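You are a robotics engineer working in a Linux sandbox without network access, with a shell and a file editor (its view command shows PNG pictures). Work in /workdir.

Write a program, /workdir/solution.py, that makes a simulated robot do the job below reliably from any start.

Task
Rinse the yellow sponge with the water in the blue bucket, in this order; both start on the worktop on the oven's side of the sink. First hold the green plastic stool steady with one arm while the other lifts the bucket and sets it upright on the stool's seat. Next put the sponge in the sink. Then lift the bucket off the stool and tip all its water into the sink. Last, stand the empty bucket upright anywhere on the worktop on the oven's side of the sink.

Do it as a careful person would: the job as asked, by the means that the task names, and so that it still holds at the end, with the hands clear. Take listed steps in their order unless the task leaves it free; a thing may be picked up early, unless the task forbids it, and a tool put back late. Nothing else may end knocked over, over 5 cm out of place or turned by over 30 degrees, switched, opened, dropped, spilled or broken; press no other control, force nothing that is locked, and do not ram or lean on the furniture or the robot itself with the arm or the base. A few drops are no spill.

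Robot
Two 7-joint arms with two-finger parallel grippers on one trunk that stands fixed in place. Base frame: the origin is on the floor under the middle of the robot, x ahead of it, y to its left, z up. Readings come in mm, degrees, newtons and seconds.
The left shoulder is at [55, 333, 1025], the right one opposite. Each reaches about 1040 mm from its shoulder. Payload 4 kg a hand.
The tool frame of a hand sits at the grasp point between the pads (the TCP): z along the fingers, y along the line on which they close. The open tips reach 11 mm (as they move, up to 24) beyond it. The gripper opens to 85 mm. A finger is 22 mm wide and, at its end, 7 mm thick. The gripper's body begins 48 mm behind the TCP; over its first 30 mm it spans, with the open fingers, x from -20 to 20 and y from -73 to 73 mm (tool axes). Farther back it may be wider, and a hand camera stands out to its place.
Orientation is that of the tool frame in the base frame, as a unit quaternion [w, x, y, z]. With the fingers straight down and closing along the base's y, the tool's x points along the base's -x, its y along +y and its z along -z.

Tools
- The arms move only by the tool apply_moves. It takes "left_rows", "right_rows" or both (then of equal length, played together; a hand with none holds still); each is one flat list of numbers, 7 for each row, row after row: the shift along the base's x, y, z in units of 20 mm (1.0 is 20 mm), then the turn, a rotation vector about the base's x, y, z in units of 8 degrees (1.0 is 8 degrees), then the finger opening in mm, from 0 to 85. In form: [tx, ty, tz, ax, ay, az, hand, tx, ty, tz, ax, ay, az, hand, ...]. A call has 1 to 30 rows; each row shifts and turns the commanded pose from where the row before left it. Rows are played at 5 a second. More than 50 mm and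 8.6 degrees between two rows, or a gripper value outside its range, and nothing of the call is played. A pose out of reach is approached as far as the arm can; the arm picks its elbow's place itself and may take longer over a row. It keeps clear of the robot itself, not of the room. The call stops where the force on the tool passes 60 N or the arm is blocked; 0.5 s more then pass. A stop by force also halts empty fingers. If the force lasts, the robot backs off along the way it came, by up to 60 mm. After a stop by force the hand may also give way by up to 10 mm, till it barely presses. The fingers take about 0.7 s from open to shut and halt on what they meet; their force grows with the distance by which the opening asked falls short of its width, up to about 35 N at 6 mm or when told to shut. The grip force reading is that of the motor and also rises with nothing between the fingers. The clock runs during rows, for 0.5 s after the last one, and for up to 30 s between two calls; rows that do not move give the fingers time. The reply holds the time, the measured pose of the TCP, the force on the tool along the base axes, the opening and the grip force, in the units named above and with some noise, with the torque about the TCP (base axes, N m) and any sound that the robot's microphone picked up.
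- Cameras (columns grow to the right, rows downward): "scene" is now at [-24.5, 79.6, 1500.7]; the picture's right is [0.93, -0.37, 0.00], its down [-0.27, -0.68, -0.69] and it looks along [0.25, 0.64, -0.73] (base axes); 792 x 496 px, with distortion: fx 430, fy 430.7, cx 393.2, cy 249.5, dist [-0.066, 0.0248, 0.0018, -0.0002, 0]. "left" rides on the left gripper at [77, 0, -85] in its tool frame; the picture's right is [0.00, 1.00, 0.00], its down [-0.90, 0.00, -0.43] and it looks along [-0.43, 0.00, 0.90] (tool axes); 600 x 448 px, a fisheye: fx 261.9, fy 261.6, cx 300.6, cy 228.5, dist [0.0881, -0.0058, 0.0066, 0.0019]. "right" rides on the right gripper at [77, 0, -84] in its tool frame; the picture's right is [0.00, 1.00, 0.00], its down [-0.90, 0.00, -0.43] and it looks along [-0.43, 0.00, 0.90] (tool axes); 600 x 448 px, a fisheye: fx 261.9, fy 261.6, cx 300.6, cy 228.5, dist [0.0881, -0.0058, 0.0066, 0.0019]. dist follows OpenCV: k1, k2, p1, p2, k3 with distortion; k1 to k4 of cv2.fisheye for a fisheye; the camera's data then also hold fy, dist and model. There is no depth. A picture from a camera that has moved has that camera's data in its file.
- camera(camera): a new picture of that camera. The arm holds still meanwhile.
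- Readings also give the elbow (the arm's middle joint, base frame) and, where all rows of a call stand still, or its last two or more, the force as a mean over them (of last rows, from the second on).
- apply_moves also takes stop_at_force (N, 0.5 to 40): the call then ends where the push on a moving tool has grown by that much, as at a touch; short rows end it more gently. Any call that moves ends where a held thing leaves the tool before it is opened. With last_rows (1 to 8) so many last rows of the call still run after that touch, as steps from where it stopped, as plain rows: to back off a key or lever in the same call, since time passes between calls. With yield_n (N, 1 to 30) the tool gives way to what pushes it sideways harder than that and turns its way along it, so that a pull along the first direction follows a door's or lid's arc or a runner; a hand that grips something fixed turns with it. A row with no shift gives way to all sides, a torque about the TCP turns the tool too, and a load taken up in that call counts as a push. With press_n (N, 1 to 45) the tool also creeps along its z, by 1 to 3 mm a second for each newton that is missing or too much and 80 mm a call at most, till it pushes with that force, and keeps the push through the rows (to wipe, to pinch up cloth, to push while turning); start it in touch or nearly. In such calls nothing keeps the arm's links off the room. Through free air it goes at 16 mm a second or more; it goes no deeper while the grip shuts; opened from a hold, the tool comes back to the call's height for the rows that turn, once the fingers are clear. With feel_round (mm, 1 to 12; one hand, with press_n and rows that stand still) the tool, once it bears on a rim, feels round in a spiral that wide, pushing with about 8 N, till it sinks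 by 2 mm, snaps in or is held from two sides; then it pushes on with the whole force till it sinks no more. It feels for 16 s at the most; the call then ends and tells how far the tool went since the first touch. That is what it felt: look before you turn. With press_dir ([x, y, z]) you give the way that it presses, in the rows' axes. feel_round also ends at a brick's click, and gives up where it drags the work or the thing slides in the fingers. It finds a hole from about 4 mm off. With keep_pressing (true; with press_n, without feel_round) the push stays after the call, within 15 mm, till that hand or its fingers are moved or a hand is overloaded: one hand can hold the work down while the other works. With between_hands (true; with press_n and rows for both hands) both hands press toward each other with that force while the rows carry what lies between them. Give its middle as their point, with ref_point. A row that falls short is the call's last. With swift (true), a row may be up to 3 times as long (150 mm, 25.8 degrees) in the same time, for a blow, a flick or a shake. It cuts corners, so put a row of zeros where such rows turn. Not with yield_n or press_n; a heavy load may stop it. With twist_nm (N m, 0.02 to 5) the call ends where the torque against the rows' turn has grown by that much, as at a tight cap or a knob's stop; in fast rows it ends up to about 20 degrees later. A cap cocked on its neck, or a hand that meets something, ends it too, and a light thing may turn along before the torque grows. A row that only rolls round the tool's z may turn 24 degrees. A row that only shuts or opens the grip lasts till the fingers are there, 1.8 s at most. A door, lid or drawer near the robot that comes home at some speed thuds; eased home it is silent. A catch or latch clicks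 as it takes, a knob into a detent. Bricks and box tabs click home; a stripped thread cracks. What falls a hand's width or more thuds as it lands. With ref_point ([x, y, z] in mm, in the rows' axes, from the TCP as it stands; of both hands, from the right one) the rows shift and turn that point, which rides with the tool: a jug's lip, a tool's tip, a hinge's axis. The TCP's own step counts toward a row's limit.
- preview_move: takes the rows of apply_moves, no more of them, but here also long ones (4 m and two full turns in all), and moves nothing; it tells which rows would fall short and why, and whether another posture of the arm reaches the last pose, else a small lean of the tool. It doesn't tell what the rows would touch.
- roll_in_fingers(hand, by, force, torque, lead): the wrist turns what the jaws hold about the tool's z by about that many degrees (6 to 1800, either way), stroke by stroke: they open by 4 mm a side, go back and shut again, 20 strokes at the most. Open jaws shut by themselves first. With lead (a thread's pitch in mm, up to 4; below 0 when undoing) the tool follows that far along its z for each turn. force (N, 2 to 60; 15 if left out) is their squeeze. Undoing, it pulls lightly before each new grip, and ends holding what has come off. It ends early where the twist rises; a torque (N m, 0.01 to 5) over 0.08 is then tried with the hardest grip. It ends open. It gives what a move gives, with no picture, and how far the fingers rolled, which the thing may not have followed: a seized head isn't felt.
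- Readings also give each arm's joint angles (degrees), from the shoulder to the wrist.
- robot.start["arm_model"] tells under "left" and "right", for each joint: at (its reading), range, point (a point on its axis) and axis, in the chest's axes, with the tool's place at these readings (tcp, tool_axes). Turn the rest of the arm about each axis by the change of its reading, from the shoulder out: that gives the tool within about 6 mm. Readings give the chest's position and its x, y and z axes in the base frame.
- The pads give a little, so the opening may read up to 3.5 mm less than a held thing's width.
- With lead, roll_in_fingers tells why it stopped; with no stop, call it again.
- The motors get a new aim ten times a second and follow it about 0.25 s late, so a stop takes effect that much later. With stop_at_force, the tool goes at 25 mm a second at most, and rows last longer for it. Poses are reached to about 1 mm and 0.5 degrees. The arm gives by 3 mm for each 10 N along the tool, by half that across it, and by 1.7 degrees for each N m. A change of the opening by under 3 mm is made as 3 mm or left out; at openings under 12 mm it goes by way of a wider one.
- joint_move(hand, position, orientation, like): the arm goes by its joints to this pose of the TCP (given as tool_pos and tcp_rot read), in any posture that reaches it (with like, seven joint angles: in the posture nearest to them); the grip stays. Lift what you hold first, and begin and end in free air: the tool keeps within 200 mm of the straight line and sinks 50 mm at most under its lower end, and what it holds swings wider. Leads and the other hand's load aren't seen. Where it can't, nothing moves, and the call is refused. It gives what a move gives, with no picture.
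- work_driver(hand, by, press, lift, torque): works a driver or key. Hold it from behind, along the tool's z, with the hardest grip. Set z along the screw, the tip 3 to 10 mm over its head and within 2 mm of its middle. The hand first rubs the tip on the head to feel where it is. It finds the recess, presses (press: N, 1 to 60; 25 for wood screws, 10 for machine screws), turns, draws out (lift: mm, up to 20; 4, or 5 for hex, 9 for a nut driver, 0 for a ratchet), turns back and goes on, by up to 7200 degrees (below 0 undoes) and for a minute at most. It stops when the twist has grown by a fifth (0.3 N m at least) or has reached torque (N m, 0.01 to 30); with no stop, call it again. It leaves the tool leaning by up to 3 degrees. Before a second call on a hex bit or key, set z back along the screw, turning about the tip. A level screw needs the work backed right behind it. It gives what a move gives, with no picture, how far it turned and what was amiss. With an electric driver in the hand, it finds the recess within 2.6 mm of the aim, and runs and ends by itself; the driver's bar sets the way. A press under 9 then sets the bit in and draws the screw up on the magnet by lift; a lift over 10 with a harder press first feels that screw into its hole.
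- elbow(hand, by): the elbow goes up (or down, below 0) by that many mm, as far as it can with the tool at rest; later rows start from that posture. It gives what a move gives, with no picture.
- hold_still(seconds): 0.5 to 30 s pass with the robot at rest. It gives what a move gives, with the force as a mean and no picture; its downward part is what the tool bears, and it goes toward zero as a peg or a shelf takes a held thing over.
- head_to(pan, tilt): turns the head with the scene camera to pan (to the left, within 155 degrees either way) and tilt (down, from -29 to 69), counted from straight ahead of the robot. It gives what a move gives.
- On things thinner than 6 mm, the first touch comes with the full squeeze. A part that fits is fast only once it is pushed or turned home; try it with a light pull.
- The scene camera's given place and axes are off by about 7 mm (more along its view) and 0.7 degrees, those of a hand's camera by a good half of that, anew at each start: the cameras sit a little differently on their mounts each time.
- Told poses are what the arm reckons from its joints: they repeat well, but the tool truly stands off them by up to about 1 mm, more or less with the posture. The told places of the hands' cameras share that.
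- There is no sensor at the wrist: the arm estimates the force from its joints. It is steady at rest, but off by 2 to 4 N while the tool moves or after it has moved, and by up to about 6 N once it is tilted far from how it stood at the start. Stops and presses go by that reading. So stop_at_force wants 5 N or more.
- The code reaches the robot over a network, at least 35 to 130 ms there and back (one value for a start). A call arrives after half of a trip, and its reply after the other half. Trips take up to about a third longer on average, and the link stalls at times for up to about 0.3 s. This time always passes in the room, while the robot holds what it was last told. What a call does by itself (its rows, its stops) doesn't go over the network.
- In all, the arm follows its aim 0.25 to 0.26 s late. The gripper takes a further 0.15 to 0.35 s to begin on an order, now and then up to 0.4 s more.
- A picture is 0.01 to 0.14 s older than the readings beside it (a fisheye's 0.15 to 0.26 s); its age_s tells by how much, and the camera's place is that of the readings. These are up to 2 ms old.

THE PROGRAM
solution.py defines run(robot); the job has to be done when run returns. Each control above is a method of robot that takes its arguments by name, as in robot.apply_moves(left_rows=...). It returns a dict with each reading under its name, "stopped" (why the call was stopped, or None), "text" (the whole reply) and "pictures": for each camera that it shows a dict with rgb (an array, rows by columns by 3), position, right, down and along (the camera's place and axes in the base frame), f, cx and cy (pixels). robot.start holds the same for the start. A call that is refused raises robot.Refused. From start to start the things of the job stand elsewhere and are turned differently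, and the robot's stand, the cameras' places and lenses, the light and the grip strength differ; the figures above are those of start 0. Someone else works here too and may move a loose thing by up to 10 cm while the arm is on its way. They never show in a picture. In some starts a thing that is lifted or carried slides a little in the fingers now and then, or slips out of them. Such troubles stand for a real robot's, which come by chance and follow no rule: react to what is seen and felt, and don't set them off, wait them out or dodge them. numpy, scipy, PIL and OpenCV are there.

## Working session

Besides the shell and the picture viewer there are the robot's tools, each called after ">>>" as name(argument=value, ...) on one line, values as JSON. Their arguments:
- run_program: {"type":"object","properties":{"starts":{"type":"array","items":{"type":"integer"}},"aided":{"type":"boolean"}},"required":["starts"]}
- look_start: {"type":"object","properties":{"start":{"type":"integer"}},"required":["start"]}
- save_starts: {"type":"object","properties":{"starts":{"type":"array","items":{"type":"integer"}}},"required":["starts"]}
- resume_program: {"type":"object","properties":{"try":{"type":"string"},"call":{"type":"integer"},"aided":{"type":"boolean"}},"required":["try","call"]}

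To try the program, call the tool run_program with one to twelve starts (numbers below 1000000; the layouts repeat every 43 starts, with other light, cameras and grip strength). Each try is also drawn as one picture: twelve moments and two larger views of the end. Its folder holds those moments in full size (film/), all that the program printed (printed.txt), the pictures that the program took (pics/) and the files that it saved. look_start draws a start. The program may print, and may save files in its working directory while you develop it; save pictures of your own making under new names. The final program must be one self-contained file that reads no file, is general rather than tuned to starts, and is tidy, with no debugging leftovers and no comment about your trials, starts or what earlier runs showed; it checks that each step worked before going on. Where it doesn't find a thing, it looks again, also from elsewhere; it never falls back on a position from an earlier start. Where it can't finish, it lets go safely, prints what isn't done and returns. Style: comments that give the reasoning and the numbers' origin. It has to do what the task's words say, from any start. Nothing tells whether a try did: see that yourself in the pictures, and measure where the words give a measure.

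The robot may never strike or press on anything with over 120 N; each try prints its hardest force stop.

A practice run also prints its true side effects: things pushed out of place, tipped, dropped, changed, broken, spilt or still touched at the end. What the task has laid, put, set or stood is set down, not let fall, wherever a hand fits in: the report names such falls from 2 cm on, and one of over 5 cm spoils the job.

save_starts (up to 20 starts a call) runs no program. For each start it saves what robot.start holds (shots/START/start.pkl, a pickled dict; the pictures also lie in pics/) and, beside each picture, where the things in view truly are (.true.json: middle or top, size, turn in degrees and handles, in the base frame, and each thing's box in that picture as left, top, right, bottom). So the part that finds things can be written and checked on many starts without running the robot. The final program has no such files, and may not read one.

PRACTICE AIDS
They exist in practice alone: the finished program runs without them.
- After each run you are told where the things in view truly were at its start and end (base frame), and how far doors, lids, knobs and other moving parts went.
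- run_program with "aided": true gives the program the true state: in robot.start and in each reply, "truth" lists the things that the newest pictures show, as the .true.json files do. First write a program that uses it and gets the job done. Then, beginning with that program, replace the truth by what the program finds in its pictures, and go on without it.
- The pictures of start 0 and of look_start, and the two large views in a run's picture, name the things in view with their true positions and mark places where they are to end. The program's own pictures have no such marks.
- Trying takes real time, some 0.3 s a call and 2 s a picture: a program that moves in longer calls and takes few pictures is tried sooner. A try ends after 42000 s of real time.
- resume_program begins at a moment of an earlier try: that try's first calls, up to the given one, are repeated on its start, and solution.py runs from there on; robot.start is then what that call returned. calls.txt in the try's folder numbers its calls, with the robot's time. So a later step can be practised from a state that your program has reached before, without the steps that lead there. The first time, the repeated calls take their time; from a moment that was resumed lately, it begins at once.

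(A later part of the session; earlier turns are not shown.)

```bash
cd /workdir && cat src/40_plans.py
```

```text
# ----------------------------------------------------------------------------
# Plans for the steps of the job.
# ----------------------------------------------------------------------------
def stack_poses(poses):
    """A list of (positions, axes), one for each stage, as two arrays with the stages on axis 1."""
    count = max(len(np.atleast_2d(p)) for p, _ in poses)
    return (np.stack([np.broadcast_to(p, (count, 3)) for p, _ in poses], 1),
            np.stack([np.broadcast_to(R, (count, 3, 3)) for _, R in poses], 1))


Chain = namedtuple("Chain", "score arm grip strokes joins")


def find_chains(scene, arm, grips, families, joins, good=28):
    """Ways to do a stroke of each family with one grip, best first.

    joins: the stage of each stroke at which it joins the carrying. The search ends early once
    a few chains score as good.
    """
    chains = []
    for grip in grips:
        for wrist_flip in (1, -1):
            found = [((), 0.0)]
            for k, family in enumerate(families):
                strokes = family(scene, arm, grip, wrist_flip)[:6]
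                found = [(chain + (s,), way + (sweep(chain[-1].q[joins[k - 1]], s.q[joins[k]]) if k else 0))
                         for chain, way in found for s in strokes]
                if not found:
                    break
            scored = [Chain(0.7 * min(s.score for s in chain) + 0.3 * np.mean([s.score for s in chain])
                            - 0.003 * way - grip.cost, arm, grip, chain, joins) for chain, way in found]
            chains += best_first(scored)[:3]
        if sum(chain.score > good for chain in chains) >= 4:
            break
    return best_first(chains)


def best_first(options):
    return sorted(options, key=lambda option: -option.score)


def nearest_arms(point):
    return sorted(ARMS.values(), key=lambda arm: length(arm.shoulder - point))


def carry_routes(scene, chain):
    """The routes from each stroke of the chain to the next, or None."""
    mover, routes = chain.grip.carrier(scene, chain.arm), []
    stops = [stroke.q[join] for stroke, join in zip(chain.strokes, chain.joins)]
    for start, goal in zip(stops, stops[1:]):
        routes.append(find_route(mover, start, goal))
        if routes[-1] is None:
            return None
    return routes


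def routed(scene, chains, alone=False):
    """Those of the chains that have routes, each with them. alone: the other arm will make way."""
    for chain in chains[:8]:
        routes = carry_routes(scene.with_arm(other_arm(chain.arm), None) if alone else scene, chain)
        if routes:
            yield chain, routes


def chain_space(scene, chain, routes):
    """Spheres round all the space that the arm and its load will take."""
    postures = [np.linspace(a, b, int(sweep(a, b) / 150) + 2) for route in routes for a, b in zip(route, route[1:])]
    return chain.grip.carrier(scene, chain.arm).swept(np.concatenate(postures + [s.q for s in chain.strokes]))


# --- Holding the stool -------------------------------------------------------
def leg_grips(scene, arm, to=None):
    """Strokes that take a leg between the jaws, one finger through the side of the stool.

    Given a Place, they go on to draw the stool there and to leave it.
    """
    stages = [(scene.stool, back) for back in (110, 50, 0)] + [(to, back) for back in (0, 50, 110) if to]

    def shape(x):
        leg = np.minimum(x[:, 0] * 8, 7.9).astype(int)
        face, side = rot_z(leg // 2 * np.pi / 2), leg % 2 * 2 - 1
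        height, pitch = between(x[:, 1], 265, 305), between(x[:, 2], 20, 62) * DEG
        half = leg_half_width(height)
        p = apply(face, vec(half - 10, side * (half - 24), height))
        R = axes_from(apply(face, vec(-np.cos(pitch), 0, -np.sin(pitch))), either(x[:, 3:4]) * UP)
        return (*stack_poses([(place.to_base(p - back * R[..., 2]), place.axes @ R) for place, back in stages]), 0.0)

    movers = [Mover(replace(scene, stool=place), arm, 85, near={"stool": 20} if back < 100 else {})
              for place, back in stages]
    return find_strokes(shape, 4, movers, samples=3000 * len(stages), rounds=4)


def seat_presses(scene, arm):
    """Strokes that put both shut fingertips on the seat's margin, clear of the bucket to come."""
    def shape(x):
        along = (x[:, 0] * 4 % 1 * 2 - 1) * (SEAT_HALF - 22)
        side = rot_z(scene.stool.yaw + np.floor(x[:, 0] * 4) * np.pi / 2)
        tip = scene.stool.origin + apply(side, vec(SEAT_HALF - 22, along, SEAT_Z + 5))
        heading, pitch = between(x[:, 1], -4, 4), between(x[:, 2], 20, 80) * DEG
        z = vec(np.cos(heading) * np.cos(pitch), np.sin(heading) * np.cos(pitch), -np.sin(pitch))
        R = axes_from(z, either(x[:, 3:4]) * UP)
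        p = tip - 20 * z
        return (*stack_poses([(p + 30 * UP - 15 * z, R), (p, R)]), 0.05 * (SEAT_HALF - np.abs(along)))

    mover = Mover(scene, arm, 0, near={"stool": 15})
    return find_strokes(shape, 4, [mover, mover], samples=20000, rounds=8)


# --- The bucket --------------------------------------------------------------
CARRY_TILT = 30 * DEG
FULL_WEIGHT = 13.0      # N; it reads 10 to 13 with its water, 3.5 without
FAR_FOOT = np.array([2 - BASE_RADIUS, 0, 0])
FAR_LIP = np.array([-RIM_RADIUS, 0, BUCKET_HEIGHT])


class RimGrip:
    """A pinch on the bucket's wall, 30 mm under the rim.

    The bucket's frame has its origin in the middle of the base and x towards the pinch. Upright,
    a full bucket (13 N at 135 mm) would pry the jaws open. So it is rolled up on the far edge of
    its foot and carried tilted by CARRY_TILT, nearly as it hangs; the water runs only from 70
    degrees on. The hand may lean along the rim, and flip turns it by half a turn.
    """
    WALL = unit([-0.12, 0, -1])

    def __init__(self, lean, flip):
        # One way the camera comes down beside the rim; far the other way, less of the pads is on the wall.
        self.cost = np.interp(lean / DEG, [-18, 0, 45, 54], [4, 0, 5, 15])
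        self.sag = np.interp(lean / DEG, [33, 54], [6, 12]) * DEG       # what the jaws give under the hanging bucket
        self.point = vec(133.5, 0, 235 + max(lean / DEG - 33, 0) / 2)   # past 33 degrees the palm would meet the rim
        self.axes = axes_from(self.WALL, np.array([0.0, flip, 0])) @ rot_y(lean)
        self.level = apply(rot_y(CARRY_TILT), UP) @ self.axes

    def tool(self, point, at, heading, tilt, sag=0.0):
        """The tool pose that brings this point of the bucket to at; the bucket tilts by sag more than the tool."""
        return (at + apply(rot_z(heading) @ rot_y(-tilt - sag), self.point - point),
                rot_z(heading) @ rot_y(-tilt) @ self.axes)

    def load(self, spheres=BUCKET_SPHERES, sag=0.0):
        return np.c_[(spheres[:, :3] - self.point) @ rot_y(sag) @ self.axes, spheres[:, 3]]

    def poses(self, base, heading, sag=0.0, draw=0.0):
        """Over the rim, pinching, half rolled, rolled, lifted. draw: how far the foot slides towards the hand."""
        foot, slide = base + apply(rot_z(heading), FAR_FOOT), apply(rot_z(heading), vec(draw, 0, 0))
        p, R = self.tool(FAR_FOOT, foot, heading, 0.0)
        return stack_poses([(p - 85 * apply(rot_z(heading), self.WALL), R), (p, R),
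                            self.tool(FAR_FOOT, foot + slide / 2, heading, CARRY_TILT / 2, sag / 2),
                            self.tool(FAR_FOOT, foot + slide, heading, CARRY_TILT, sag),
                            self.tool(FAR_FOOT, foot + slide + (52 - sag / DEG) * UP, heading, CARRY_TILT, sag)])

    def movers(self, scene, arm):
        """Those that go with poses(); what the bucket stands on touches only its lower part."""
        bare = Mover(scene, arm, 60, without=["bucket"])
        rolling = Mover(scene, arm, 15, self.load(BUCKET_TOP), FULL_WEIGHT / 2, without=["bucket"])
        return [bare, Mover(scene, arm, 60, self.load(BUCKET_TOP), without=["bucket"]), rolling, rolling,
                self.carrier(scene, arm)]

    def standing(self, p, R):
        """Where the bucket stands upright if the tool is at this pose; the heading points at the pinch."""
        B = R @ inverse(self.axes)
        return Place(*(p - B @ self.point)[:2], np.arctan2(B[1, 0], B[0, 0]))

    def carrier(self, scene, arm):
        return Mover(scene, arm, 15, self.load(sag=self.sag), FULL_WEIGHT, without=["bucket"], level=self.level)


RIM_GRIPS = [RimGrip(lean * DEG, flip) for lean in (0, 18, 33, 45, -18, 54) for flip in (1, -1)]


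def rim_cost(from_bail):
    """The bare half of the rim holds best. The bail's grip lies within 17 degrees and its lugs at 90;
    between them the jaws would take in the wire too, and let the bucket slide when that swings."""
    return np.interp(np.abs(wrap(from_bail)) / DEG, [20, 30, 68, 78, 102, 114, 128], [90, 35, 35, 70, 70, 10, 0])


def bucket_lifts(scene, arm, grip, wrist_flip):
    """Rolling takes the hand 150 mm outwards. Where reach or room is short, the foot is drawn in to make up for it."""
    def shape(x):
        heading, draw = x[:, 0] * 2 * np.pi, 180 * np.maximum(2 * x[:, 1] - 1, 0)
        return (*grip.poses(scene.bucket.origin + scene.bucket_z * UP, heading, draw=draw),
                rim_cost(heading - scene.bucket.yaw) + 0.08 * draw)

    return find_strokes(shape, 2, grip.movers(scene, arm), wrist_flip)


def seat_landings(scene, arm, grip, wrist_flip):
    """The bucket goes on the middle of the seat, or up to 70 mm off it where the robot is in the way."""
    def shape(x):
        heading = x[:, 0] * 2 * np.pi
        shift = apply(rot_z(x[:, 1] * 2 * np.pi), vec(70 * x[:, 2] ** 2, 0, 0))
        foot = shift + apply(rot_z(heading - scene.stool.yaw), FAR_FOOT)
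        cost = 0.25 * length(shift) + 0.3 * np.maximum(np.abs(foot).max(1) - (SEAT_HALF - 40), 0)
        return (*grip.poses(scene.stool.to_base(shift) + SEAT_Z * UP, heading, grip.sag), cost)

    return find_strokes(shape, 3, grip.movers(scene, arm), wrist_flip, rounds=4)


def worktop_landings(scene, arm, grip, wrist_flip, towards=None):
    """On the bare stretch between the sink's flange and the things at the oven's end.

    The place is off the sponge, as near to the point towards as may be, and else well inside.
    """
    def shape(x):
        local = vec(between(x[:, 1], -495, -390), between(x[:, 2], -185, 40), WORKTOP_Z)
        spot = scene.kitchen.to_base(local)
        if towards is None:
            cost = 0.2 * (np.maximum(local[:, 0] + 420, 0) + np.maximum(-160 - local[:, 1], 0))
        else:
            cost = 0.15 * (length((spot - towards)[:, :2]) - length((scene.bucket.origin - towards)[:2]))
        if scene.sponge and scene.sponge_z == WORKTOP_Z:
            cost = cost + np.maximum(BASE_RADIUS + 90 - length((spot - scene.sponge.origin)[:, :2]), 0)
        return (*grip.poses(spot, x[:, 0] * 2 * np.pi, grip.sag), cost)

    return find_strokes(shape, 3, grip.movers(scene, arm), wrist_flip)


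# The pour. Between 65 and 78 degrees the water weighs on the pinch with up to 1 N m, which may pry the
# jaws open. So there the bucket goes low enough for its foot to rest on the worktop, and it keeps
# advancing: a foot that trails cannot jam. Each stage has the bucket's tilt, the TCP's height over the
# worktop, the lip's advance, the weight in the hand, and how far it may stand back or aside to spare reach.
POUR_TILTS, POUR_HEIGHTS, POUR_ADVANCES, POUR_WEIGHTS, POUR_BEFORE, POUR_AFTER = np.array([
    (27 * DEG, 352, -60, FULL_WEIGHT, 1, 0),
    (45 * DEG, 360, -100, FULL_WEIGHT, 0.5, 0),
    (59 * DEG, 345, -110, FULL_WEIGHT, 0, 0),       # the foot is 25 mm up
    (65 * DEG, 309, -45, 12, 0, 0),                 # it touches
    (72 * DEG, 293, -15, 11, 0, 0),                 # the water runs
    (79 * DEG, 272, 15, 6, 0, 0),                   # 0.15 l is left
    (89 * DEG, 292, 15, 4, 0, 0.5),
    (101 * DEG, 295, 15, 4, 0, 1)]).T
POUR_SAG = 3 * DEG      # by which the tool tilts more than the bucket
POUR_PROPPED, POUR_WET = range(3, 6), range(4, 8)
THROW = 30.0            # mm that the stream flies forward on its way down


def pours(scene, arm, grip, wrist_flip, onto=None):
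    """Pours whose stream falls well inside the sink, and on the point onto if there is one."""
    def inside(points):
        return (SINK_HALF - np.abs(scene.kitchen.to_local(points)[..., :2])).min(-1)

    def shape(x):
        spot = scene.kitchen.to_base(vec(*((2 * x[:, 1:3] - 1) * (SINK_HALF - 45)).T, 0))[:, None]
        swings = between(x[:, 3:5], -40, 40) * DEG
        heading = x[:, :1] * 2 * np.pi + swings @ [POUR_BEFORE, POUR_AFTER]
        forward = -rot_z(heading)[..., 0]
        back = unit((arm.shoulder - spot) * [1, 1, 0]) * (200 * x[:, 5:6] * POUR_BEFORE)[..., None]
        lip = spot + back + POUR_ADVANCES[:, None] * forward
        p, R = grip.tool(FAR_LIP, lip, heading, POUR_TILTS + POUR_SAG, -POUR_SAG)
        p[..., 2] = WORKTOP_Z + POUR_HEIGHTS
        stream = np.minimum(inside(lip - 25 * forward), inside(lip + (THROW + 50) * forward))[:, POUR_WET].min(1)
        foot = inside(lip - 260 * forward)[:, POUR_PROPPED].max(1)
        cost = (0.1 * np.maximum(100 - stream, 0) + 2 * np.maximum(45 - stream, 0) + 2 * np.maximum(foot + 35, 0)
                + 3 * np.abs(swings).sum(1))
        if onto is not None:
            cost = cost + 0.2 * np.maximum(length((spot[:, 0] + THROW * forward[:, POUR_WET[0]] - onto)[:, :2]) - 10, 0)
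        return p, R, cost

    load = np.concatenate([grip.load(), grip.load(sag=-8 * DEG)])
    movers = [grip.carrier(scene, arm)] + [Mover(scene, arm, 15, load, weight, without=["bucket"], near={"counter": 0})
                                           for weight in POUR_WEIGHTS[1:]]
    return find_strokes(shape, 6, movers, wrist_flip, samples=4000, rounds=6)


def stream_point(grip, pour):
    """Where most of this pour's water meets the sink's floor."""
    B = pour.R[POUR_WET[:2]] @ inverse(grip.axes)
    points = pour.p[POUR_WET[:2]] + B @ (FAR_LIP - grip.point) + THROW * unit(B[..., 2] * [1, 1, 0])
    return vec(*points.mean(0)[:2], SINK_FLOOR_Z)


def stool_chains(scene, arm):
    return find_chains(scene, arm, RIM_GRIPS, [bucket_lifts, seat_landings], [-1, -1])


Hold = namedtuple("Hold", "score ease arm stroke pressing chain")


def stool_holds(scene):
    """Ways to hold the stool that leave the other arm a way to bring the bucket, best first.

    A grip on a leg holds it in all directions, so it counts for more than a press on the seat.
    The ease is the worst score of any stroke.
    """
    holds, alone = [], scene.without_arms()
    for carrier in nearest_arms(scene.bucket.origin + WORKTOP_Z * UP):
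        holder = other_arm(carrier)
        for chain in stool_chains(alone, carrier)[:6]:
            landing = chain.strokes[1]
            kept_free = replace(alone, bucket=chain.grip.standing(landing.p[1], landing.R[1]), bucket_z=SEAT_Z,
                                reserved=chain.grip.carrier(alone, carrier).swept(landing.q[1:]))
            for family, bonus in ((leg_grips, 25), (seat_presses, 0)):
                for stroke in family(kept_free, holder)[:2]:
                    if carry_routes(alone.with_arm(holder, stroke.q[-1]), chain):
                        score = min(stroke.score, 25) + bonus * min(stroke.room / 15, 1) + 0.5 * chain.score
                        ease = min(s.score for s in (stroke, *chain.strokes))
                        holds.append(Hold(score, ease, holder, stroke, family is seat_presses, chain))
                if holds and best_first(holds)[0].score > 55:
                    return best_first(holds)
    return best_first(holds)


def either_arm(scene, point, search, enough=15):
    """The options of the arm nearer to the point, and of the other too if those are poor."""
    options = []
    for arm in nearest_arms(point):
        options = best_first(options + search(scene.with_arm(other_arm(arm), None), arm))
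        if options and options[0].score > enough:
            break
    return options


def pour_chains(scene, onto=None):
    """Ways to lift the bucket, pour it and stand it on the worktop, best first."""
    families = [bucket_lifts, lambda *args: pours(*args, onto), worktop_landings]
    return either_arm(scene, (scene.bucket.origin + scene.kitchen.origin) / 2,
                      lambda alone, arm: find_chains(alone, arm, RIM_GRIPS, families, [-1, 0, -1], good=22))


# --- Making a cramped start workable -----------------------------------------
Move = namedtuple("Move", "score arm stroke")
STOOL_OUTLINE = np.concatenate([apply(rot_z(k * np.pi / 2), vec(1, np.linspace(-1, 1, 7), 0)) * leg_half_width(z)
                                + z * UP for k in range(4) for z in (20, 420)])


def stool_draws(scene, place):
    return either_arm(scene, scene.stool.origin, lambda alone, arm: [
        Move(stroke.score, arm, stroke) for stroke in leg_grips(alone, arm, place)])


def roomier_stool_places(scene):
    """Places at which one arm reaches the stool and the other can set the bucket on it: the best two of each
    ring round its present place, from the inside out."""
    alone = scene.without_arms()
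    grips = [(arm, grip, flip) for arm in ARMS.values() for grip in RIM_GRIPS for flip in (1, -1)
             if any(lift.score > 10 for lift in bucket_lifts(alone, arm, grip, flip))]
    fixed = [alone.solids(ARMS["left"])[name] for name in ("robot", "counter", "kitchen")]

    def ease(place, carrier):
        there, landing = replace(alone, stool=place), 0
        press = max((s.score for s in seat_presses(there, other_arm(carrier))), default=0)
        for arm, grip, flip in grips:
            if arm is carrier and 10 < press and landing < min(press, 25):
                landing = max([landing] + [s.score for s in seat_landings(there, arm, grip, flip)])
        return min(press, landing)

    for radius in (90, 140, 190, 240):
        # It may stand right against the cupboards now, but has to draw clear of everything.
        places = [Place(*(scene.stool.origin + shift)[:2], scene.stool.yaw) for shift in ring(radius, 0, radius // 4)
                  if all(solid.distance(scene.stool.to_base(STOOL_OUTLINE) + share * shift).min() > 18 * share
                         for solid in fixed for share in (0.3, 0.6, 1))]
        eases = [max((ease(place, arm) for arm in {row[0] for row in grips}), default=0) for place in places]
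        yield from (places[k] for k in np.argsort(eases)[:-3:-1] if eases[k] > 12)


def easing_draws(scene):
    """Draws of the stool after which it can be held and reached with ease."""
    for place in islice(roomier_stool_places(scene), 6):
        for draw in stool_draws(scene, place)[:1]:
            if draw.score > 10 and any(hold.ease > 10 for hold in stool_holds(replace(scene, stool=place))[:1]):
                yield draw


def bucket_relays(scene):
    """Ways to stand the bucket nearer to the farther arm, each with its routes."""
    arm, taker = nearest_arms(scene.bucket.origin)
    families = [bucket_lifts, lambda *args: worktop_landings(*args, taker.shoulder)]
    return routed(scene, find_chains(scene.without_arms(), arm, RIM_GRIPS, families, [-1, -1]), alone=True)


# --- The sponge --------------------------------------------------------------
TOOL_DOWN = np.diag([-1.0, 1.0, -1.0])


class SpongeGrip:
    """A grip across the sponge's width, the hand leaning towards one of its ends.

    inset: how far from the middle, towards that end, the fingers take it. The lowest edge of
    the fingertips, which reach 21 mm past the TCP and are 22 mm wide, comes 27 mm under its top.
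    """
    OPENING = 80

    def __init__(self, size, lean, inset):
        self.size, self.cost = np.array(size), 6 * lean ** 2 + 0.15 * abs(inset)
        self.squeeze = 0.68 * size[1]       # squashed by a third, it pushes back with 8 N
        self.axes = TOOL_DOWN @ rot_y(lean)
        self.point = vec(inset, 0, size[2] - 27 + 21 * np.cos(lean) + 11 * abs(np.sin(lean)))

    def tool(self, base, heading, tilt):
        """The tool pose for the sponge on base; a tilt stands it on the edge of one end."""
        S = rot_z(heading) @ rot_y(tilt)
        raised = base + 0.47 * self.size[0] * np.abs(np.sin(tilt))[..., None] * UP
        return raised + apply(S, self.point), S @ self.axes

    def carrier(self, scene, arm):
        inside = lattice((-1, 0, 1), (-1, 1), (-1, 1)) * (self.size / 2 - 16) + self.size[2] / 2 * UP
        return Mover(scene, arm, 50, with_radius((inside - self.point) @ self.axes, 20))


def sponge_grips(size):
    return [SpongeGrip(size, lean * DEG, share * size[0]) for lean, share in
            ((0, 0), (22, 0), (-22, 0), (38, 0), (22, 0.2), (-22, -0.2), (40, 0.2), (54, 0.1), (66, 0.2))]


def sponge_picks(scene, arm, grip, wrist_flip):
    """The light sponge turns into line between the jaws, so these may come a little askew."""
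    def shape(x):
        skew = 15 * DEG * (2 * x[:, 1] - 1) ** 3
        along = scene.sponge.yaw + (x[:, 0] < 0.5) * np.pi
        p, R = grip.tool(scene.sponge.origin + WORKTOP_Z * UP, along, 0 * along)
        R = rot_z(skew) @ R
        return (*stack_poses([(p + 60 * UP - 30 * R[..., 2], R), (p, R), (p + 70 * UP, R)]), 60 * np.abs(skew))

    free, close = Mover(scene, arm, grip.OPENING), Mover(scene, arm, grip.OPENING, near={"counter": 22})
    return [s for s in find_strokes(shape, 2, [free, close, free], wrist_flip, samples=900) if s.room > 12]


def sponge_landings(scene, arm, grip, wrist_flip, aim):
    """Strokes that lay the sponge on the sink's floor, close to aim."""
    def shape(x):
        base = scene.kitchen.to_base(vec(*((2 * x[:, :2] - 1) * (SINK_HALF - 65)).T, SINK_FLOOR_Z))
        tilt = 22 * DEG * (2 * x[:, 3] - 1) ** 3
        p, R = grip.tool(base, x[:, 2] * 2 * np.pi, tilt)
        rise = (WORKTOP_Z - SINK_FLOOR_Z + 45) * UP - 100 * x[:, 4:5] * R[..., 2] * [1, 1, 0]
        cost = 0.15 * np.maximum(length(base - aim) - 10, 0) + 30 * np.abs(tilt)
        return (*stack_poses([(p + rise, R), (p + rise / 2, R), (p, R)]), cost)

    free = grip.carrier(scene, arm)
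    close = Mover(scene, arm, grip.OPENING, near={"counter": 12})
    return find_strokes(shape, 5, [free, free, close], wrist_flip, samples=3000, rounds=4)


def sponge_chains(scene, aim):
    families = [sponge_picks, lambda *args: sponge_landings(*args, aim)]
    return either_arm(scene, (scene.sponge.origin + aim) / 2,
                      lambda alone, arm: find_chains(alone, arm, sponge_grips(scene.sponge_size), families, [-1, 0]))


DRAG_OPENING = 30


def sponge_drags(scene):
    """Ways to draw the sponge with the fingertips from the wall or from the edge of reach.

    Two fingertips keep it from turning. They dent it by 10 mm on its trailing half: pressed on the
    leading half, it would roll over.
    """
    half, top = np.array(scene.sponge_size[:2]) / 2, (WORKTOP_Z + scene.sponge_size[2]) * UP

    def search(alone, arm):
        def shape(x):
            goal = scene.kitchen.to_base(vec(between(x[:, 0], -560, -350), between(x[:, 1], -150, 150), 0))
            pull, trail = goal - scene.sponge.origin, between(x[:, 2:3], 12, 25)
            heading, pitch = between(x[:, 3], -4, 4), between(x[:, 4], 20, 80) * DEG
            z = vec(np.cos(heading) * np.cos(pitch), np.sin(heading) * np.cos(pitch), -np.sin(pitch))
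            R = axes_from(z, either(x[:, 5:6]) * UP)
            touch = scene.sponge.origin - trail * unit(pull)
            tips = scene.sponge.to_local(np.stack([touch + 18 * R[..., 1], touch - 18 * R[..., 1]]))
            margin = (half - np.abs(tips[..., :2])).min((0, 2))
            cost = (0.03 * length(pull) + 0.3 * np.maximum(90 - length(pull), 0) + 2 * np.maximum(13 - margin, 0)
                    + 0.08 * np.maximum(length(goal + top - arm.shoulder) - 620, 0) - 0.2 * trail[:, 0] - 6 * pitch)
            # The tips reach 22 mm past the TCP, and their lower edge lies 11 mm off the middle.
            p = touch + top - 22 * z + 11 * axes_from(z, UP)[..., 0]
            return (*stack_poses([(p + 45 * UP, R), (p - 10 * UP, R),
                                  (p + pull - 10 * UP, R), (p + pull + 60 * UP, R)]), cost)

        movers = [Mover(alone, arm, opening, near={"counter": 22}) for opening in [85] + [DRAG_OPENING] * 3]
        return [Move(s.score, arm, s) for s in find_strokes(shape, 6, movers, samples=15000, rounds=5)]

    return either_arm(scene, scene.sponge.origin, search)


# --- Looking, and making way -------------------------------------------------
CAMERA_PLACE = np.array([77.0, 0, -85])     # in the tool frame


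def viewpoints(scene, arm, name, target):
    """Postures in which the hand's camera looks down on a thing, the best first.

    The part of its picture that is free of fingers lies about 13 degrees off the tool's z; from
    270 mm on, the bucket's rim fits into it.
    """
    others = [solid for key, solid in scene.solids(arm).items() if key != name]

    def shape(x):
        heading, elevation = x[:, 0] * 2 * np.pi, between(x[:, 1], 25, 88) * DEG
        out = vec(np.cos(heading) * np.cos(elevation), np.sin(heading) * np.cos(elevation), np.sin(elevation))
        R = axes_from(-out, UP) @ rot_z(x[:, 2] * 2 * np.pi) @ rot_y(between(x[:, 4], 8, 18) * DEG)
        sight = out * between(x[:, 3:4], 270, 480)
        line = target + np.array([0.4, 0.6, 0.8])[:, None, None] * sight
        hidden = np.maximum(70 - np.min([solid.distance(line) for solid in others], (0, 1)), 0)
        cost = 25 * (np.pi / 2 - elevation) + 0.4 * hidden + 8 * x[:, 3]
        return (target + sight - apply(R, CAMERA_PLACE))[:, None], R[:, None], cost

    strokes = find_strokes(shape, 5, [Mover(scene, arm, 85)], samples=6000, rounds=2, plenty=55)
    return [s.q[0] for s in sorted(strokes, key=lambda s: 0.005 * sweep(s.q[0], scene.q[arm.name]) - s.score)]


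def resting_postures(scene, arm):
    """Postures with plenty of room all round, those nearest to the present one first."""
    now, mover = scene.q[arm.name], Mover(scene, arm, scene.opening[arm.name])
    spread = RANDOM.uniform(0.1, 1.5, (4000, 1)) * [1, 0.6, 0.6, 0.6, 0.3, 0.6, 0.2]
    q = np.clip(now + RANDOM.normal(size=spread.shape) * spread, Q_LOW + 15 * DEG, Q_HIGH - 15 * DEG)
    score = np.minimum(mover.room(q), 70) - 0.008 * sweep(q, now)
    return list(q[unlike(q, score, 6)])
```

```bash
cd /workdir && cat src/10_arms.py src/20_room.py
```

```text
from collections import namedtuple
from dataclasses import dataclass, replace
from itertools import islice

import numpy as np
import cv2
from scipy import ndimage
from scipy.optimize import least_squares, minimize
from scipy.spatial.transform import Rotation

# ----------------------------------------------------------------------------
# Small geometry helpers. Lengths are in mm and angles in radians; all of them
# work on stacks of vectors or matrices.
# ----------------------------------------------------------------------------
DEG = np.pi / 180
UP = np.array([0.0, 0.0, 1.0])


def turn(axis, angle):
    """Rotation matrices about the x (0), y (1) or z (2) axis."""
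    i, j = (axis + 1) % 3, (axis + 2) % 3
    R = np.zeros(np.shape(angle) + (3, 3))
    R[..., axis, axis] = 1
    R[..., i, i] = R[..., j, j] = np.cos(angle)
    R[..., j, i] = np.sin(angle)
    R[..., i, j] = -R[..., j, i]
    return R


def rot_y(angle):
    return turn(1, angle)


def rot_z(angle):
    return turn(2, angle)


def inverse(R):
    return np.swapaxes(R, -1, -2)


def apply(R, v):
    return (R @ np.asarray(v, float)[..., None])[..., 0]


def length(v):
    return np.sqrt(np.einsum("...i,...i", v, v))


def unit(v):
    v = np.asarray(v, float)
    return v / np.maximum(length(v), 1e-9)[..., None]


def wrap(angle, period=2 * np.pi):
    return (angle + period / 2) % period - period / 2


def vec(x, y, z):
    return np.stack(np.broadcast_arrays(x, y, z), -1).astype(float)


def ring(radius, z, count):
    a = np.arange(count) * 2 * np.pi / count
    return vec(radius * np.cos(a), radius * np.sin(a), z)


def lattice(*axes):
    return np.stack(np.meshgrid(*axes), -1).reshape(-1, len(axes))


def axes_from(z, x):
    """The frame with this z axis whose x axis lies nearest to the given one."""
    z = unit(z)
    x = unit(x - z * np.sum(x * z, -1, keepdims=True))
    return np.stack([x, np.cross(z, x), z], -1)


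# ----------------------------------------------------------------------------
# The arms. Link lengths, offsets and ranges are those of
# robot.start["arm_model"], turned back to the zero posture.
# ----------------------------------------------------------------------------
UPPER_ARM, FOREARM, HAND = 420.8, 314.4, 309.5
Q_LOW = np.array([-175, -126, -175, 2, -175, -117, -175]) * DEG
Q_HIGH = np.array([175, 126, 175, 145, 175, 117, 175]) * DEG
HALF_TURN = np.diag([-1.0, -1.0, 1.0])
# N m with which the upper arm, the forearm and the hand, each with all beyond it, weigh on the shoulder
# when level (from the usual masses of such an arm), and the sum at which the shoulder's motor gives way.
LINK_MOMENTS, SHOULDER_STRENGTH = np.array([22.3, 10.5, 4.0]), 39.0

# Spheres that cover the links, as seen in the cameras: (distance along the
# link, radius) for the arm and (x, y, z, radius) in the tool frame for the hand.
UPPER_SPHERES = np.array([[90, 60], [150, 52], [210, 48], [270, 52], [335, 60], [421, 70]], float)
FORE_SPHERES = np.array([[75, 58], [130, 48], [180, 42], [225, 42], [265, 48], [314, 55]], float)
HAND_SPHERES = np.array([
    [0, 0, -262, 48], [0, 0, -220, 41], [0, 0, -180, 41], [0, 0, -140, 44], [0, 0, -100, 42],
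    [55, 26, -158, 26], [55, -26, -158, 26], [78, 0, -95, 25], [48, 0, -105, 22], [-45, 0, -100, 22],
], float)
HAND_PART, FINGER_PART = slice(12, 22), slice(22, 30)       # in the list of Arm.spheres


def finger_spheres(opening):
    """Pads, links and knuckles; the tips advance by 13 mm as the jaws shut."""
    half, ahead = opening / 2, 13 * (1 - (opening / 85) ** 2)
    one = np.array([[0, half + 5, ahead + 1, 11], [0, half + 7, ahead - 18, 13],
                    [0, 0.85 * half + 19, ahead - 42, 20], [0, 0.45 * half + 33, -70, 24]])
    return np.concatenate([one, one * [1, -1, 1, 1]])


class Arm:
    """Kinematics of one arm; the two are mirror images of each other."""

    def __init__(self, name):
        self.name = name
        self.side = s = 1 if name == "left" else -1
        self.shoulder = np.array([60.0, 330.0 * s, 1024.8])
        self.signs = np.array([-s, 1, s, 1, s, 1, s])

    def links(self, q):
        """Upper-arm, forearm and tool axes, then elbow, wrist and TCP."""
        a = q * self.signs
        upper = rot_z(a[..., 0]) @ rot_y(a[..., 1])
        twisted = upper @ rot_z(a[..., 2])
        fore = twisted @ rot_y(a[..., 3])
        tool = fore @ rot_z(a[..., 4]) @ rot_y(a[..., 5]) @ rot_z(a[..., 6] + np.pi)
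        elbow = self.shoulder + 11.8 * self.side * upper[..., 1] + UPPER_ARM * upper[..., 2]
        wrist = elbow - 12.8 * self.side * twisted[..., 1] + FOREARM * fore[..., 2]
        return upper, fore, tool, elbow, wrist, wrist + HAND * tool[..., 2]

    def pose(self, q):
        links = self.links(q)
        return links[5], links[2]

    def strain(self, q, weight):
        """The torque on the joint that lifts the upper arm, with this weight (N) in the hand."""
        upper, fore, tool, _, _, tcp = self.links(q)
        moment = np.stack([upper[..., 2], fore[..., 2], tool[..., 2]], -1) @ LINK_MOMENTS
        moment += weight * (tcp - self.shoulder) / 1000
        return np.abs(np.sum(np.cross(moment, UP) * upper[..., 1], -1))

    def _wrist_angles(self, fore, R, flip):
        M = inverse(fore) @ R @ HALF_TURN
        return (np.arctan2(flip * M[..., 1, 2], flip * M[..., 0, 2]),
                flip * np.arccos(np.clip(M[..., 2, 2], -1, 1)),
                np.arctan2(flip * M[..., 2, 1], -flip * M[..., 2, 0]))

    def with_tool_axes(self, q, R):
        """The same shoulder and elbow, with the wrist bent to give the tool these axes."""
        out = q.copy()
        angles = self._wrist_angles(self.links(q)[1], R, np.where(q[..., 5] < 0, -1, 1))
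        out[..., 4:] = np.stack(angles, -1) * self.signs[4:]
        return out

    def solve(self, p, R, swivel, shoulder_flip, wrist_flip):
        """Joints for a tool pose; out of reach, the arm stretches towards it.

        swivel turns the elbow about the shoulder-wrist line (0 is elbow up).
        The 12 mm link offsets are worked in by iteration.
        """
        wrist, offset = p - HAND * R[..., 2], 0.0
        for _ in range(4):
            span = wrist - self.shoulder - offset
            dist = length(span)
            n = span / dist[..., None]
            top = unit(UP - n * n[..., 2:])
            out = top * np.cos(swivel)[..., None] + np.cross(n, top) * np.sin(swivel)[..., None]
            c = np.clip((UPPER_ARM ** 2 + dist ** 2 - FOREARM ** 2) / (2 * UPPER_ARM * dist), -1, 1)
            u = n * c[..., None] + out * np.sqrt(1 - c * c)[..., None]
            a1 = np.arctan2(shoulder_flip * u[..., 1], shoulder_flip * u[..., 0])
            a2 = shoulder_flip * np.arccos(np.clip(u[..., 2], -1, 1))
            upper = rot_z(a1) @ rot_y(a2)
            f = apply(inverse(upper), unit(span - UPPER_ARM * u))
            a3, a4 = np.arctan2(f[..., 1], f[..., 0]), np.arccos(np.clip(f[..., 2], -1, 1))
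            twisted = upper @ rot_z(a3)
            offset = self.side * (11.8 * upper[..., 1] - 12.8 * twisted[..., 1])
        q = np.stack([a1, a2, a3, a4, *self._wrist_angles(twisted @ rot_y(a4), R, wrist_flip)], -1)
        return q * self.signs

    def swivel(self, q):
        upper, fore = self.links(q)[:2]
        n = unit(UPPER_ARM * upper[..., 2] + FOREARM * fore[..., 2])
        top = unit(UP - n * n[..., 2:])
        return np.arctan2(np.sum(upper[..., 2] * np.cross(n, top), -1), np.sum(upper[..., 2] * top, -1))

    def like(self, q, p, R):
        """Joints for this tool pose in the same kind of posture as q."""
        return self.solve(p, R, self.swivel(q), np.where(q[..., 1] < 0, -1, 1), np.where(q[..., 5] < 0, -1, 1))

    def spheres(self, q, opening):
        """Centres and radii: 6 on the upper arm, 6 on the forearm, 10 on the hand, 8 on the fingers."""
        upper, fore, tool, elbow, _, tcp = self.links(q)
        hand = np.concatenate([HAND_SPHERES, finger_spheres(opening)])
        centres = np.concatenate([
            self.shoulder + 6 * self.side * upper[..., None, :, 1] + UPPER_SPHERES[:, :1] * upper[..., None, :, 2],
            elbow[..., None, :] + FORE_SPHERES[:, :1] * fore[..., None, :, 2]
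            - 12.8 * self.side * fore[..., None, :, 1],
            tcp[..., None, :] + hand[:, :3] @ inverse(tool)], -2)
        return centres, np.concatenate([UPPER_SPHERES[:, 1], FORE_SPHERES[:, 1], hand[:, 3]])


def joint_room(q):
    return np.minimum(q - Q_LOW, Q_HIGH - q).min(-1)


ARMS = {name: Arm(name) for name in ("left", "right")}


def other_arm(arm):
    return ARMS["left" if arm.name == "right" else "right"]


# ----------------------------------------------------------------------------
# Shapes of the things, measured in rectified camera pictures. Where they stand
# is found anew in every run.
# ----------------------------------------------------------------------------
WORKTOP_Z, SINK_FLOOR_Z, SEAT_Z = 910.0, 740.0, 450.0
SINK_HALF = np.array([222.0, 176.0])            # the bowl's opening
BUCKET_HEIGHT, RIM_RADIUS, BASE_RADIUS = 265.0, 138.0, 100.0
SEAT_HALF = 143.0
SPONGE_SIZES = [(95, 65, 32), (95, 32, 65), (65, 32, 95)]       # lying flat, on its side, on end


def leg_half_width(z):
    """Half the stool's width over its splayed legs, at height z."""
    return 178 - 0.092 * z


def with_radius(points, radius):
    return np.c_[points, np.full(len(points), float(radius))]


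# The bucket as spheres, from the middle of its base. The top ring takes in the bail.
BUCKET_TOP = np.concatenate([with_radius(ring(127, 245, 24), 25), with_radius(ring(72, 195, 10), 60)])
BUCKET_SPHERES = np.concatenate([BUCKET_TOP, [[0, 0, 130, 118]], with_radius(ring(62, 55, 9), 48),
                                 with_radius(ring(88, 12, 16), 15)])


class Place:
    """A position and a heading on the floor plan."""

    def __init__(self, x, y, yaw=0.0):
        self.origin, self.yaw = np.array([x, y, 0.0]), float(yaw)
        self.axes = rot_z(self.yaw)

    def to_base(self, points):
        return np.asarray(points, float) @ self.axes.T + self.origin

    def to_local(self, points):
        return (points - self.origin) @ self.axes

    def gap(self, other):
        return float(length(self.origin - other.origin))


def boxes(*rows):
    """Rows of (low corner, high corner, rounding radius)."""
    return np.array([[*low, *high, radius] for low, high, radius in rows], float)


ROBOT_BOXES = boxes(
    ((-80, -457, 690), (160, 457, 740), 0),         # mounting plate
    ((0, 0, 0), (0, 0, 640), 90),                   # column
    ((-200, -200, 0), (200, 200, 140), 0),          # its foot
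    ((-55, 0, 740), (-55, 0, 1420), 28),            # mast
    ((-45, 0, 1520), (-45, 0, 1540), 100))          # head, at any pan

# The kitchen's frame: origin under the middle of the sink, x to the right along
# the worktop, y towards the wall.
COUNTER_BOXES = boxes(
    ((-963, -299, 0), (-222, 400, 913), 0), ((222, -299, 0), (1240, 400, 913), 0),      # round the sink
    ((-222, -299, 0), (222, -176, 913), 0), ((-222, 176, 0), (222, 400, 913), 0),
    ((-222, -176, 0), (222, 176, 740), 0), ((-963, -317, 875), (1240, -280, 913), 0),   # its floor, front edge
    ((-800, -332, 330), (-560, -280, 835), 0), ((-60, -332, 540), (60, -280, 740), 0),  # handles
    ((650, -332, 650), (1240, -280, 850), 0))
KITCHEN_BOXES = boxes(
    ((-2500, 298, 0), (2500, 900, 2500), 0), ((1240, -2500, 0), (2000, 900, 2500), 0),  # walls
    ((-2500, -2500, -100), (2500, 900, 0), 0), ((850, -900, 0), (1240, -300, 450), 0),  # floor, bin
    ((-2500, -2500, 0), (2500, -1560, 2500), 0),    # table, chairs and rack across the room
    ((-2000, -520, 0), (-1010, 400, 1310), 0),      # oven with its handles
    ((270, 80, 1350), (1300, 400, 1650), 0), ((340, 130, 1190), (430, 400, 1350), 0),   # shelf, bracket
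    ((440, -260, 910), (1240, 400, 980), 0), ((440, 30, 910), (1240, 400, 1180), 0),    # things right of the sink
    ((-10, 225, 910), (65, 245, 1050), 22))         # tap body and lever
_arc = np.linspace(0, np.pi, 13)
TAP_SPHERES = with_radius(np.concatenate([
    vec(0, 235, np.arange(1060, 1160, 25)), vec(0, 140 + 95 * np.cos(_arc), 1160 + 95 * np.sin(_arc)),
    [[0, 45, 1142]]]), 18)
STOOL_BOXES = boxes(((-128, -128, 350), (128, 128, 432), 18), ((-145, -145, 200), (145, 145, 330), 15),
                    ((-165, -165, 0), (165, 165, 190), 15))
ANY_STOOL = boxes(((-2000, -2000, 0), (2000, 2000, SEAT_Z), 0))
ANY_BUCKET = boxes(((-800, -370, WORKTOP_Z), (-230, 290, WORKTOP_Z + BUCKET_HEIGHT), 0))
ORIGIN = Place(0, 0)


class Solid:
    """An obstacle: rounded boxes and spheres in the frame of a Place."""

    def __init__(self, place, box_rows=(), spheres=None):
        self.place, self.boxes, self.spheres = place, np.float32(box_rows), spheres

    def distance(self, points):
        p = self.place.to_local(points).reshape(-1, 3).astype(np.float32)
        best = np.full(len(p), 1e4, np.float32)
        x, y, z = np.ascontiguousarray(p.T)
        for x0, y0, z0, x1, y1, z1, radius in self.boxes:
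            d2 = (x - x.clip(x0, x1)) ** 2 + (y - y.clip(y0, y1)) ** 2 + (z - z.clip(z0, z1)) ** 2
            np.minimum(best, np.sqrt(d2) - radius, out=best)
        if self.spheres is not None:
            c, r = np.float32(self.spheres[:, :3]), np.float32(self.spheres[:, 3:])
            d2 = (c * c).sum(1)[:, None] - 2 * c @ p.T + (p * p).sum(1)
            np.minimum(best, (np.sqrt(np.abs(d2)) - r).min(0), out=best)
        return best.reshape(points.shape[:-1])


def arm_base(arm):
    x, y, z = arm.shoulder
    return Solid(ORIGIN, boxes(((x, y, 740), (x, y, z - 40), 50), ((x, y, z), (x, y, z), 66)))


def arm_solid(arm, q, opening):
    if q is None:
        return arm_base(arm)
    centres, radii = arm.spheres(q, opening)
    return Solid(ORIGIN, arm_base(arm).boxes, np.c_[centres, radii])


def standing_bucket(place, z):
    rows = [with_radius(ring(126, z + 240, 30), 28), with_radius(ring(70, z + 205, 10), 62),
            with_radius(ring(60, z + 150, 12), 68), with_radius(ring(55, z + 55, 10), 55)]
    return Solid(place, spheres=np.concatenate(rows))


@dataclass
class Scene:
    """What is known of the room, and how the arms stand. A thing not yet found is None."""
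    q: dict
    opening: dict
    kitchen: Place = None
    stool: Place = None
    sponge: Place = None        # its heading runs along its length
    bucket: Place = None        # its heading points at the resting bail
    stool_z: float = 0.0
    sponge_z: float = WORKTOP_Z
    bucket_z: float = WORKTOP_Z
    sponge_size: tuple = SPONGE_SIZES[0]
    bare_from: float = -610.0       # the kitchen's x up to which the bowl and the scale may stand
    reserved: np.ndarray = None     # spheres round space that is to be kept free

    def height(self, name):
        """Of what the thing stands on."""
        return getattr(self, name + "_z")

    def put(self, name, place, z):
        setattr(self, name, place)
        setattr(self, name + "_z", z)

    def with_arm(self, arm, q, opening=85):
        """A copy in which the arm stands otherwise, or with q None is out of the way."""
        return replace(self, q={**self.q, arm.name: q}, opening={**self.opening, arm.name: opening})

    def without_arms(self):
        return replace(self, q=dict.fromkeys(ARMS))

    def robot_spheres(self):
        """Both arms with their stands and the plate, to blank them out of pictures."""
        rows = [with_radius(vec(*lattice((-30, 40, 110), np.arange(-410, 411, 41)).T, 715), 58)]
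        for name, arm in ARMS.items():
            rows.append(np.column_stack(arm.spheres(self.q[name], self.opening[name])))
            rows.append(with_radius(arm.shoulder - np.arange(0, 280, 40)[:, None] * UP, 60))
        return np.concatenate(rows)

    def solids(self, arm):
        """Everything that this arm could hit, by name."""
        other = other_arm(arm)
        bowl_and_scale = boxes(((-963, -10, 910), (self.bare_from, 400, 1025), 0),
                               ((-963, -303, 910), (self.bare_from - 15, 400, 930), 0))
        solids = {"robot": Solid(ORIGIN, ROBOT_BOXES), "counter": Solid(self.kitchen, COUNTER_BOXES),
                  "kitchen": Solid(self.kitchen, np.r_[KITCHEN_BOXES, bowl_and_scale], TAP_SPHERES),
                  "arm": arm_solid(other, self.q[other.name], self.opening[other.name])}
        # Till a thing is found, all the space where it might stand counts as taken.
        solids["stool"] = Solid(self.stool, STOOL_BOXES) if self.stool else Solid(ORIGIN, ANY_STOOL)
        solids["bucket"] = (standing_bucket(self.bucket, self.bucket_z) if self.bucket
                            else Solid(self.kitchen, ANY_BUCKET))
        if self.reserved is not None:
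            solids["reserved"] = Solid(ORIGIN, spheres=self.reserved)
        return solids


class Mover:
    """One arm, with what it holds, among obstacles: tells how much room a posture has.

    load: spheres in the tool frame, of a weight in N. without: solids left out. near: solids that the
    fingers and the load may touch, each with the mm by which the rest of the hand may come closer
    than to others. level: the direction in the tool frame that has to keep pointing up.
    """
    MM_PER_RADIAN = 5 / DEG             # a joint 6 degrees from its end counts like 30 mm of room,
    MM_PER_NM = 20                      # and so do 1.5 N m of strength over the 1 that moving takes
    LEVEL_SLACK = 15 * DEG              # which leaves the load 8 degrees of sway at 35 mm of room

    def __init__(self, scene, arm, opening, load=None, weight=0.0, without=(), near=None, level=None):
        self.arm, self.opening, self.load, self.weight = arm, opening, load, weight
        self.near, self.level = near or {}, level
        self.solids = {name: solid for name, solid in scene.solids(arm).items() if name not in without}
        self.base = arm_base(arm)

    def rooms(self, q):
        """On a last axis: the room of the arm, of its load, and to the limits of joints, strength and sway."""
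        flat = q.reshape(-1, 7)
        parts = [self._rooms(flat[i:i + 400]) for i in range(0, len(flat), 400)]
        return np.concatenate(parts or [[]]).reshape(q.shape[:-1] + (3,))

    def room(self, q):
        return self.rooms(q).min(-1)

    def spheres(self, q):
        centres, radii = self.arm.spheres(q, self.opening)
        if self.load is None:
            return centres, radii
        # Heights are known much better than places, so a load may pass 15 mm lower.
        p, R = self.arm.pose(q)
        load = p[..., None, :] + self.load[:, :3] @ inverse(R) + 15 * UP
        return np.concatenate([centres, load], -2), np.r_[radii, self.load[:, 3]]

    def swept(self, path):
        """Spheres round the space that the arm and its load take at these postures."""
        centres, radii = self.spheres(np.array(path))
        return np.c_[centres.reshape(-1, 3), np.tile(radii, len(path))]

    def _rooms(self, q):
        centres, radii = self.spheres(q)
        gaps = np.full(centres.shape[:2], 1e4)
        gaps[:, 6:] = self.base.distance(centres[:, 6:])
        for name, solid in self.solids.items():
            distances = solid.distance(centres)
            if name in self.near:
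                distances[:, HAND_PART] += self.near[name]
                distances[:, FINGER_PART.start:] = 1e4
            np.minimum(gaps, distances, out=gaps)
        # The hand against its own upper arm, and the load against the forearm too.
        for own, first in ((slice(0, 5), HAND_PART.start + 1), (slice(5, 11), FINGER_PART.stop)):
            distances = length(centres[:, own, None] - centres[:, None, first:]) - radii[own, None]
            gaps[:, first:] = np.minimum(gaps[:, first:], distances.min(1))
        arm_gaps, load_gaps = np.split(gaps - radii, [FINGER_PART.stop], 1)
        play = joint_room(q) * self.MM_PER_RADIAN
        if self.weight:
            play = np.minimum(play, (SHOULDER_STRENGTH - 1 - self.arm.strain(q, self.weight)) * self.MM_PER_NM)
        if self.level is not None:
            sway = np.arccos(np.clip(self.arm.pose(q)[1][:, 2] @ self.level, -1, 1))
            play = np.minimum(play, (self.LEVEL_SLACK - sway) * self.MM_PER_RADIAN)
        return np.c_[arm_gaps.min(1), load_gaps.min(1, initial=1e4), play]

    def levelled(self, q):
        """The postures with the wrist bent so that the load hangs as it should."""
        if self.level is None:
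            return q
        R = self.arm.pose(q)[1]
        up = apply(R, self.level)
        back = unit(np.cross(up, UP)) * np.arccos(np.clip(up[..., 2:], -1, 1))
        return self.arm.with_tool_axes(q, Rotation.from_rotvec(back).as_matrix() @ R)
```

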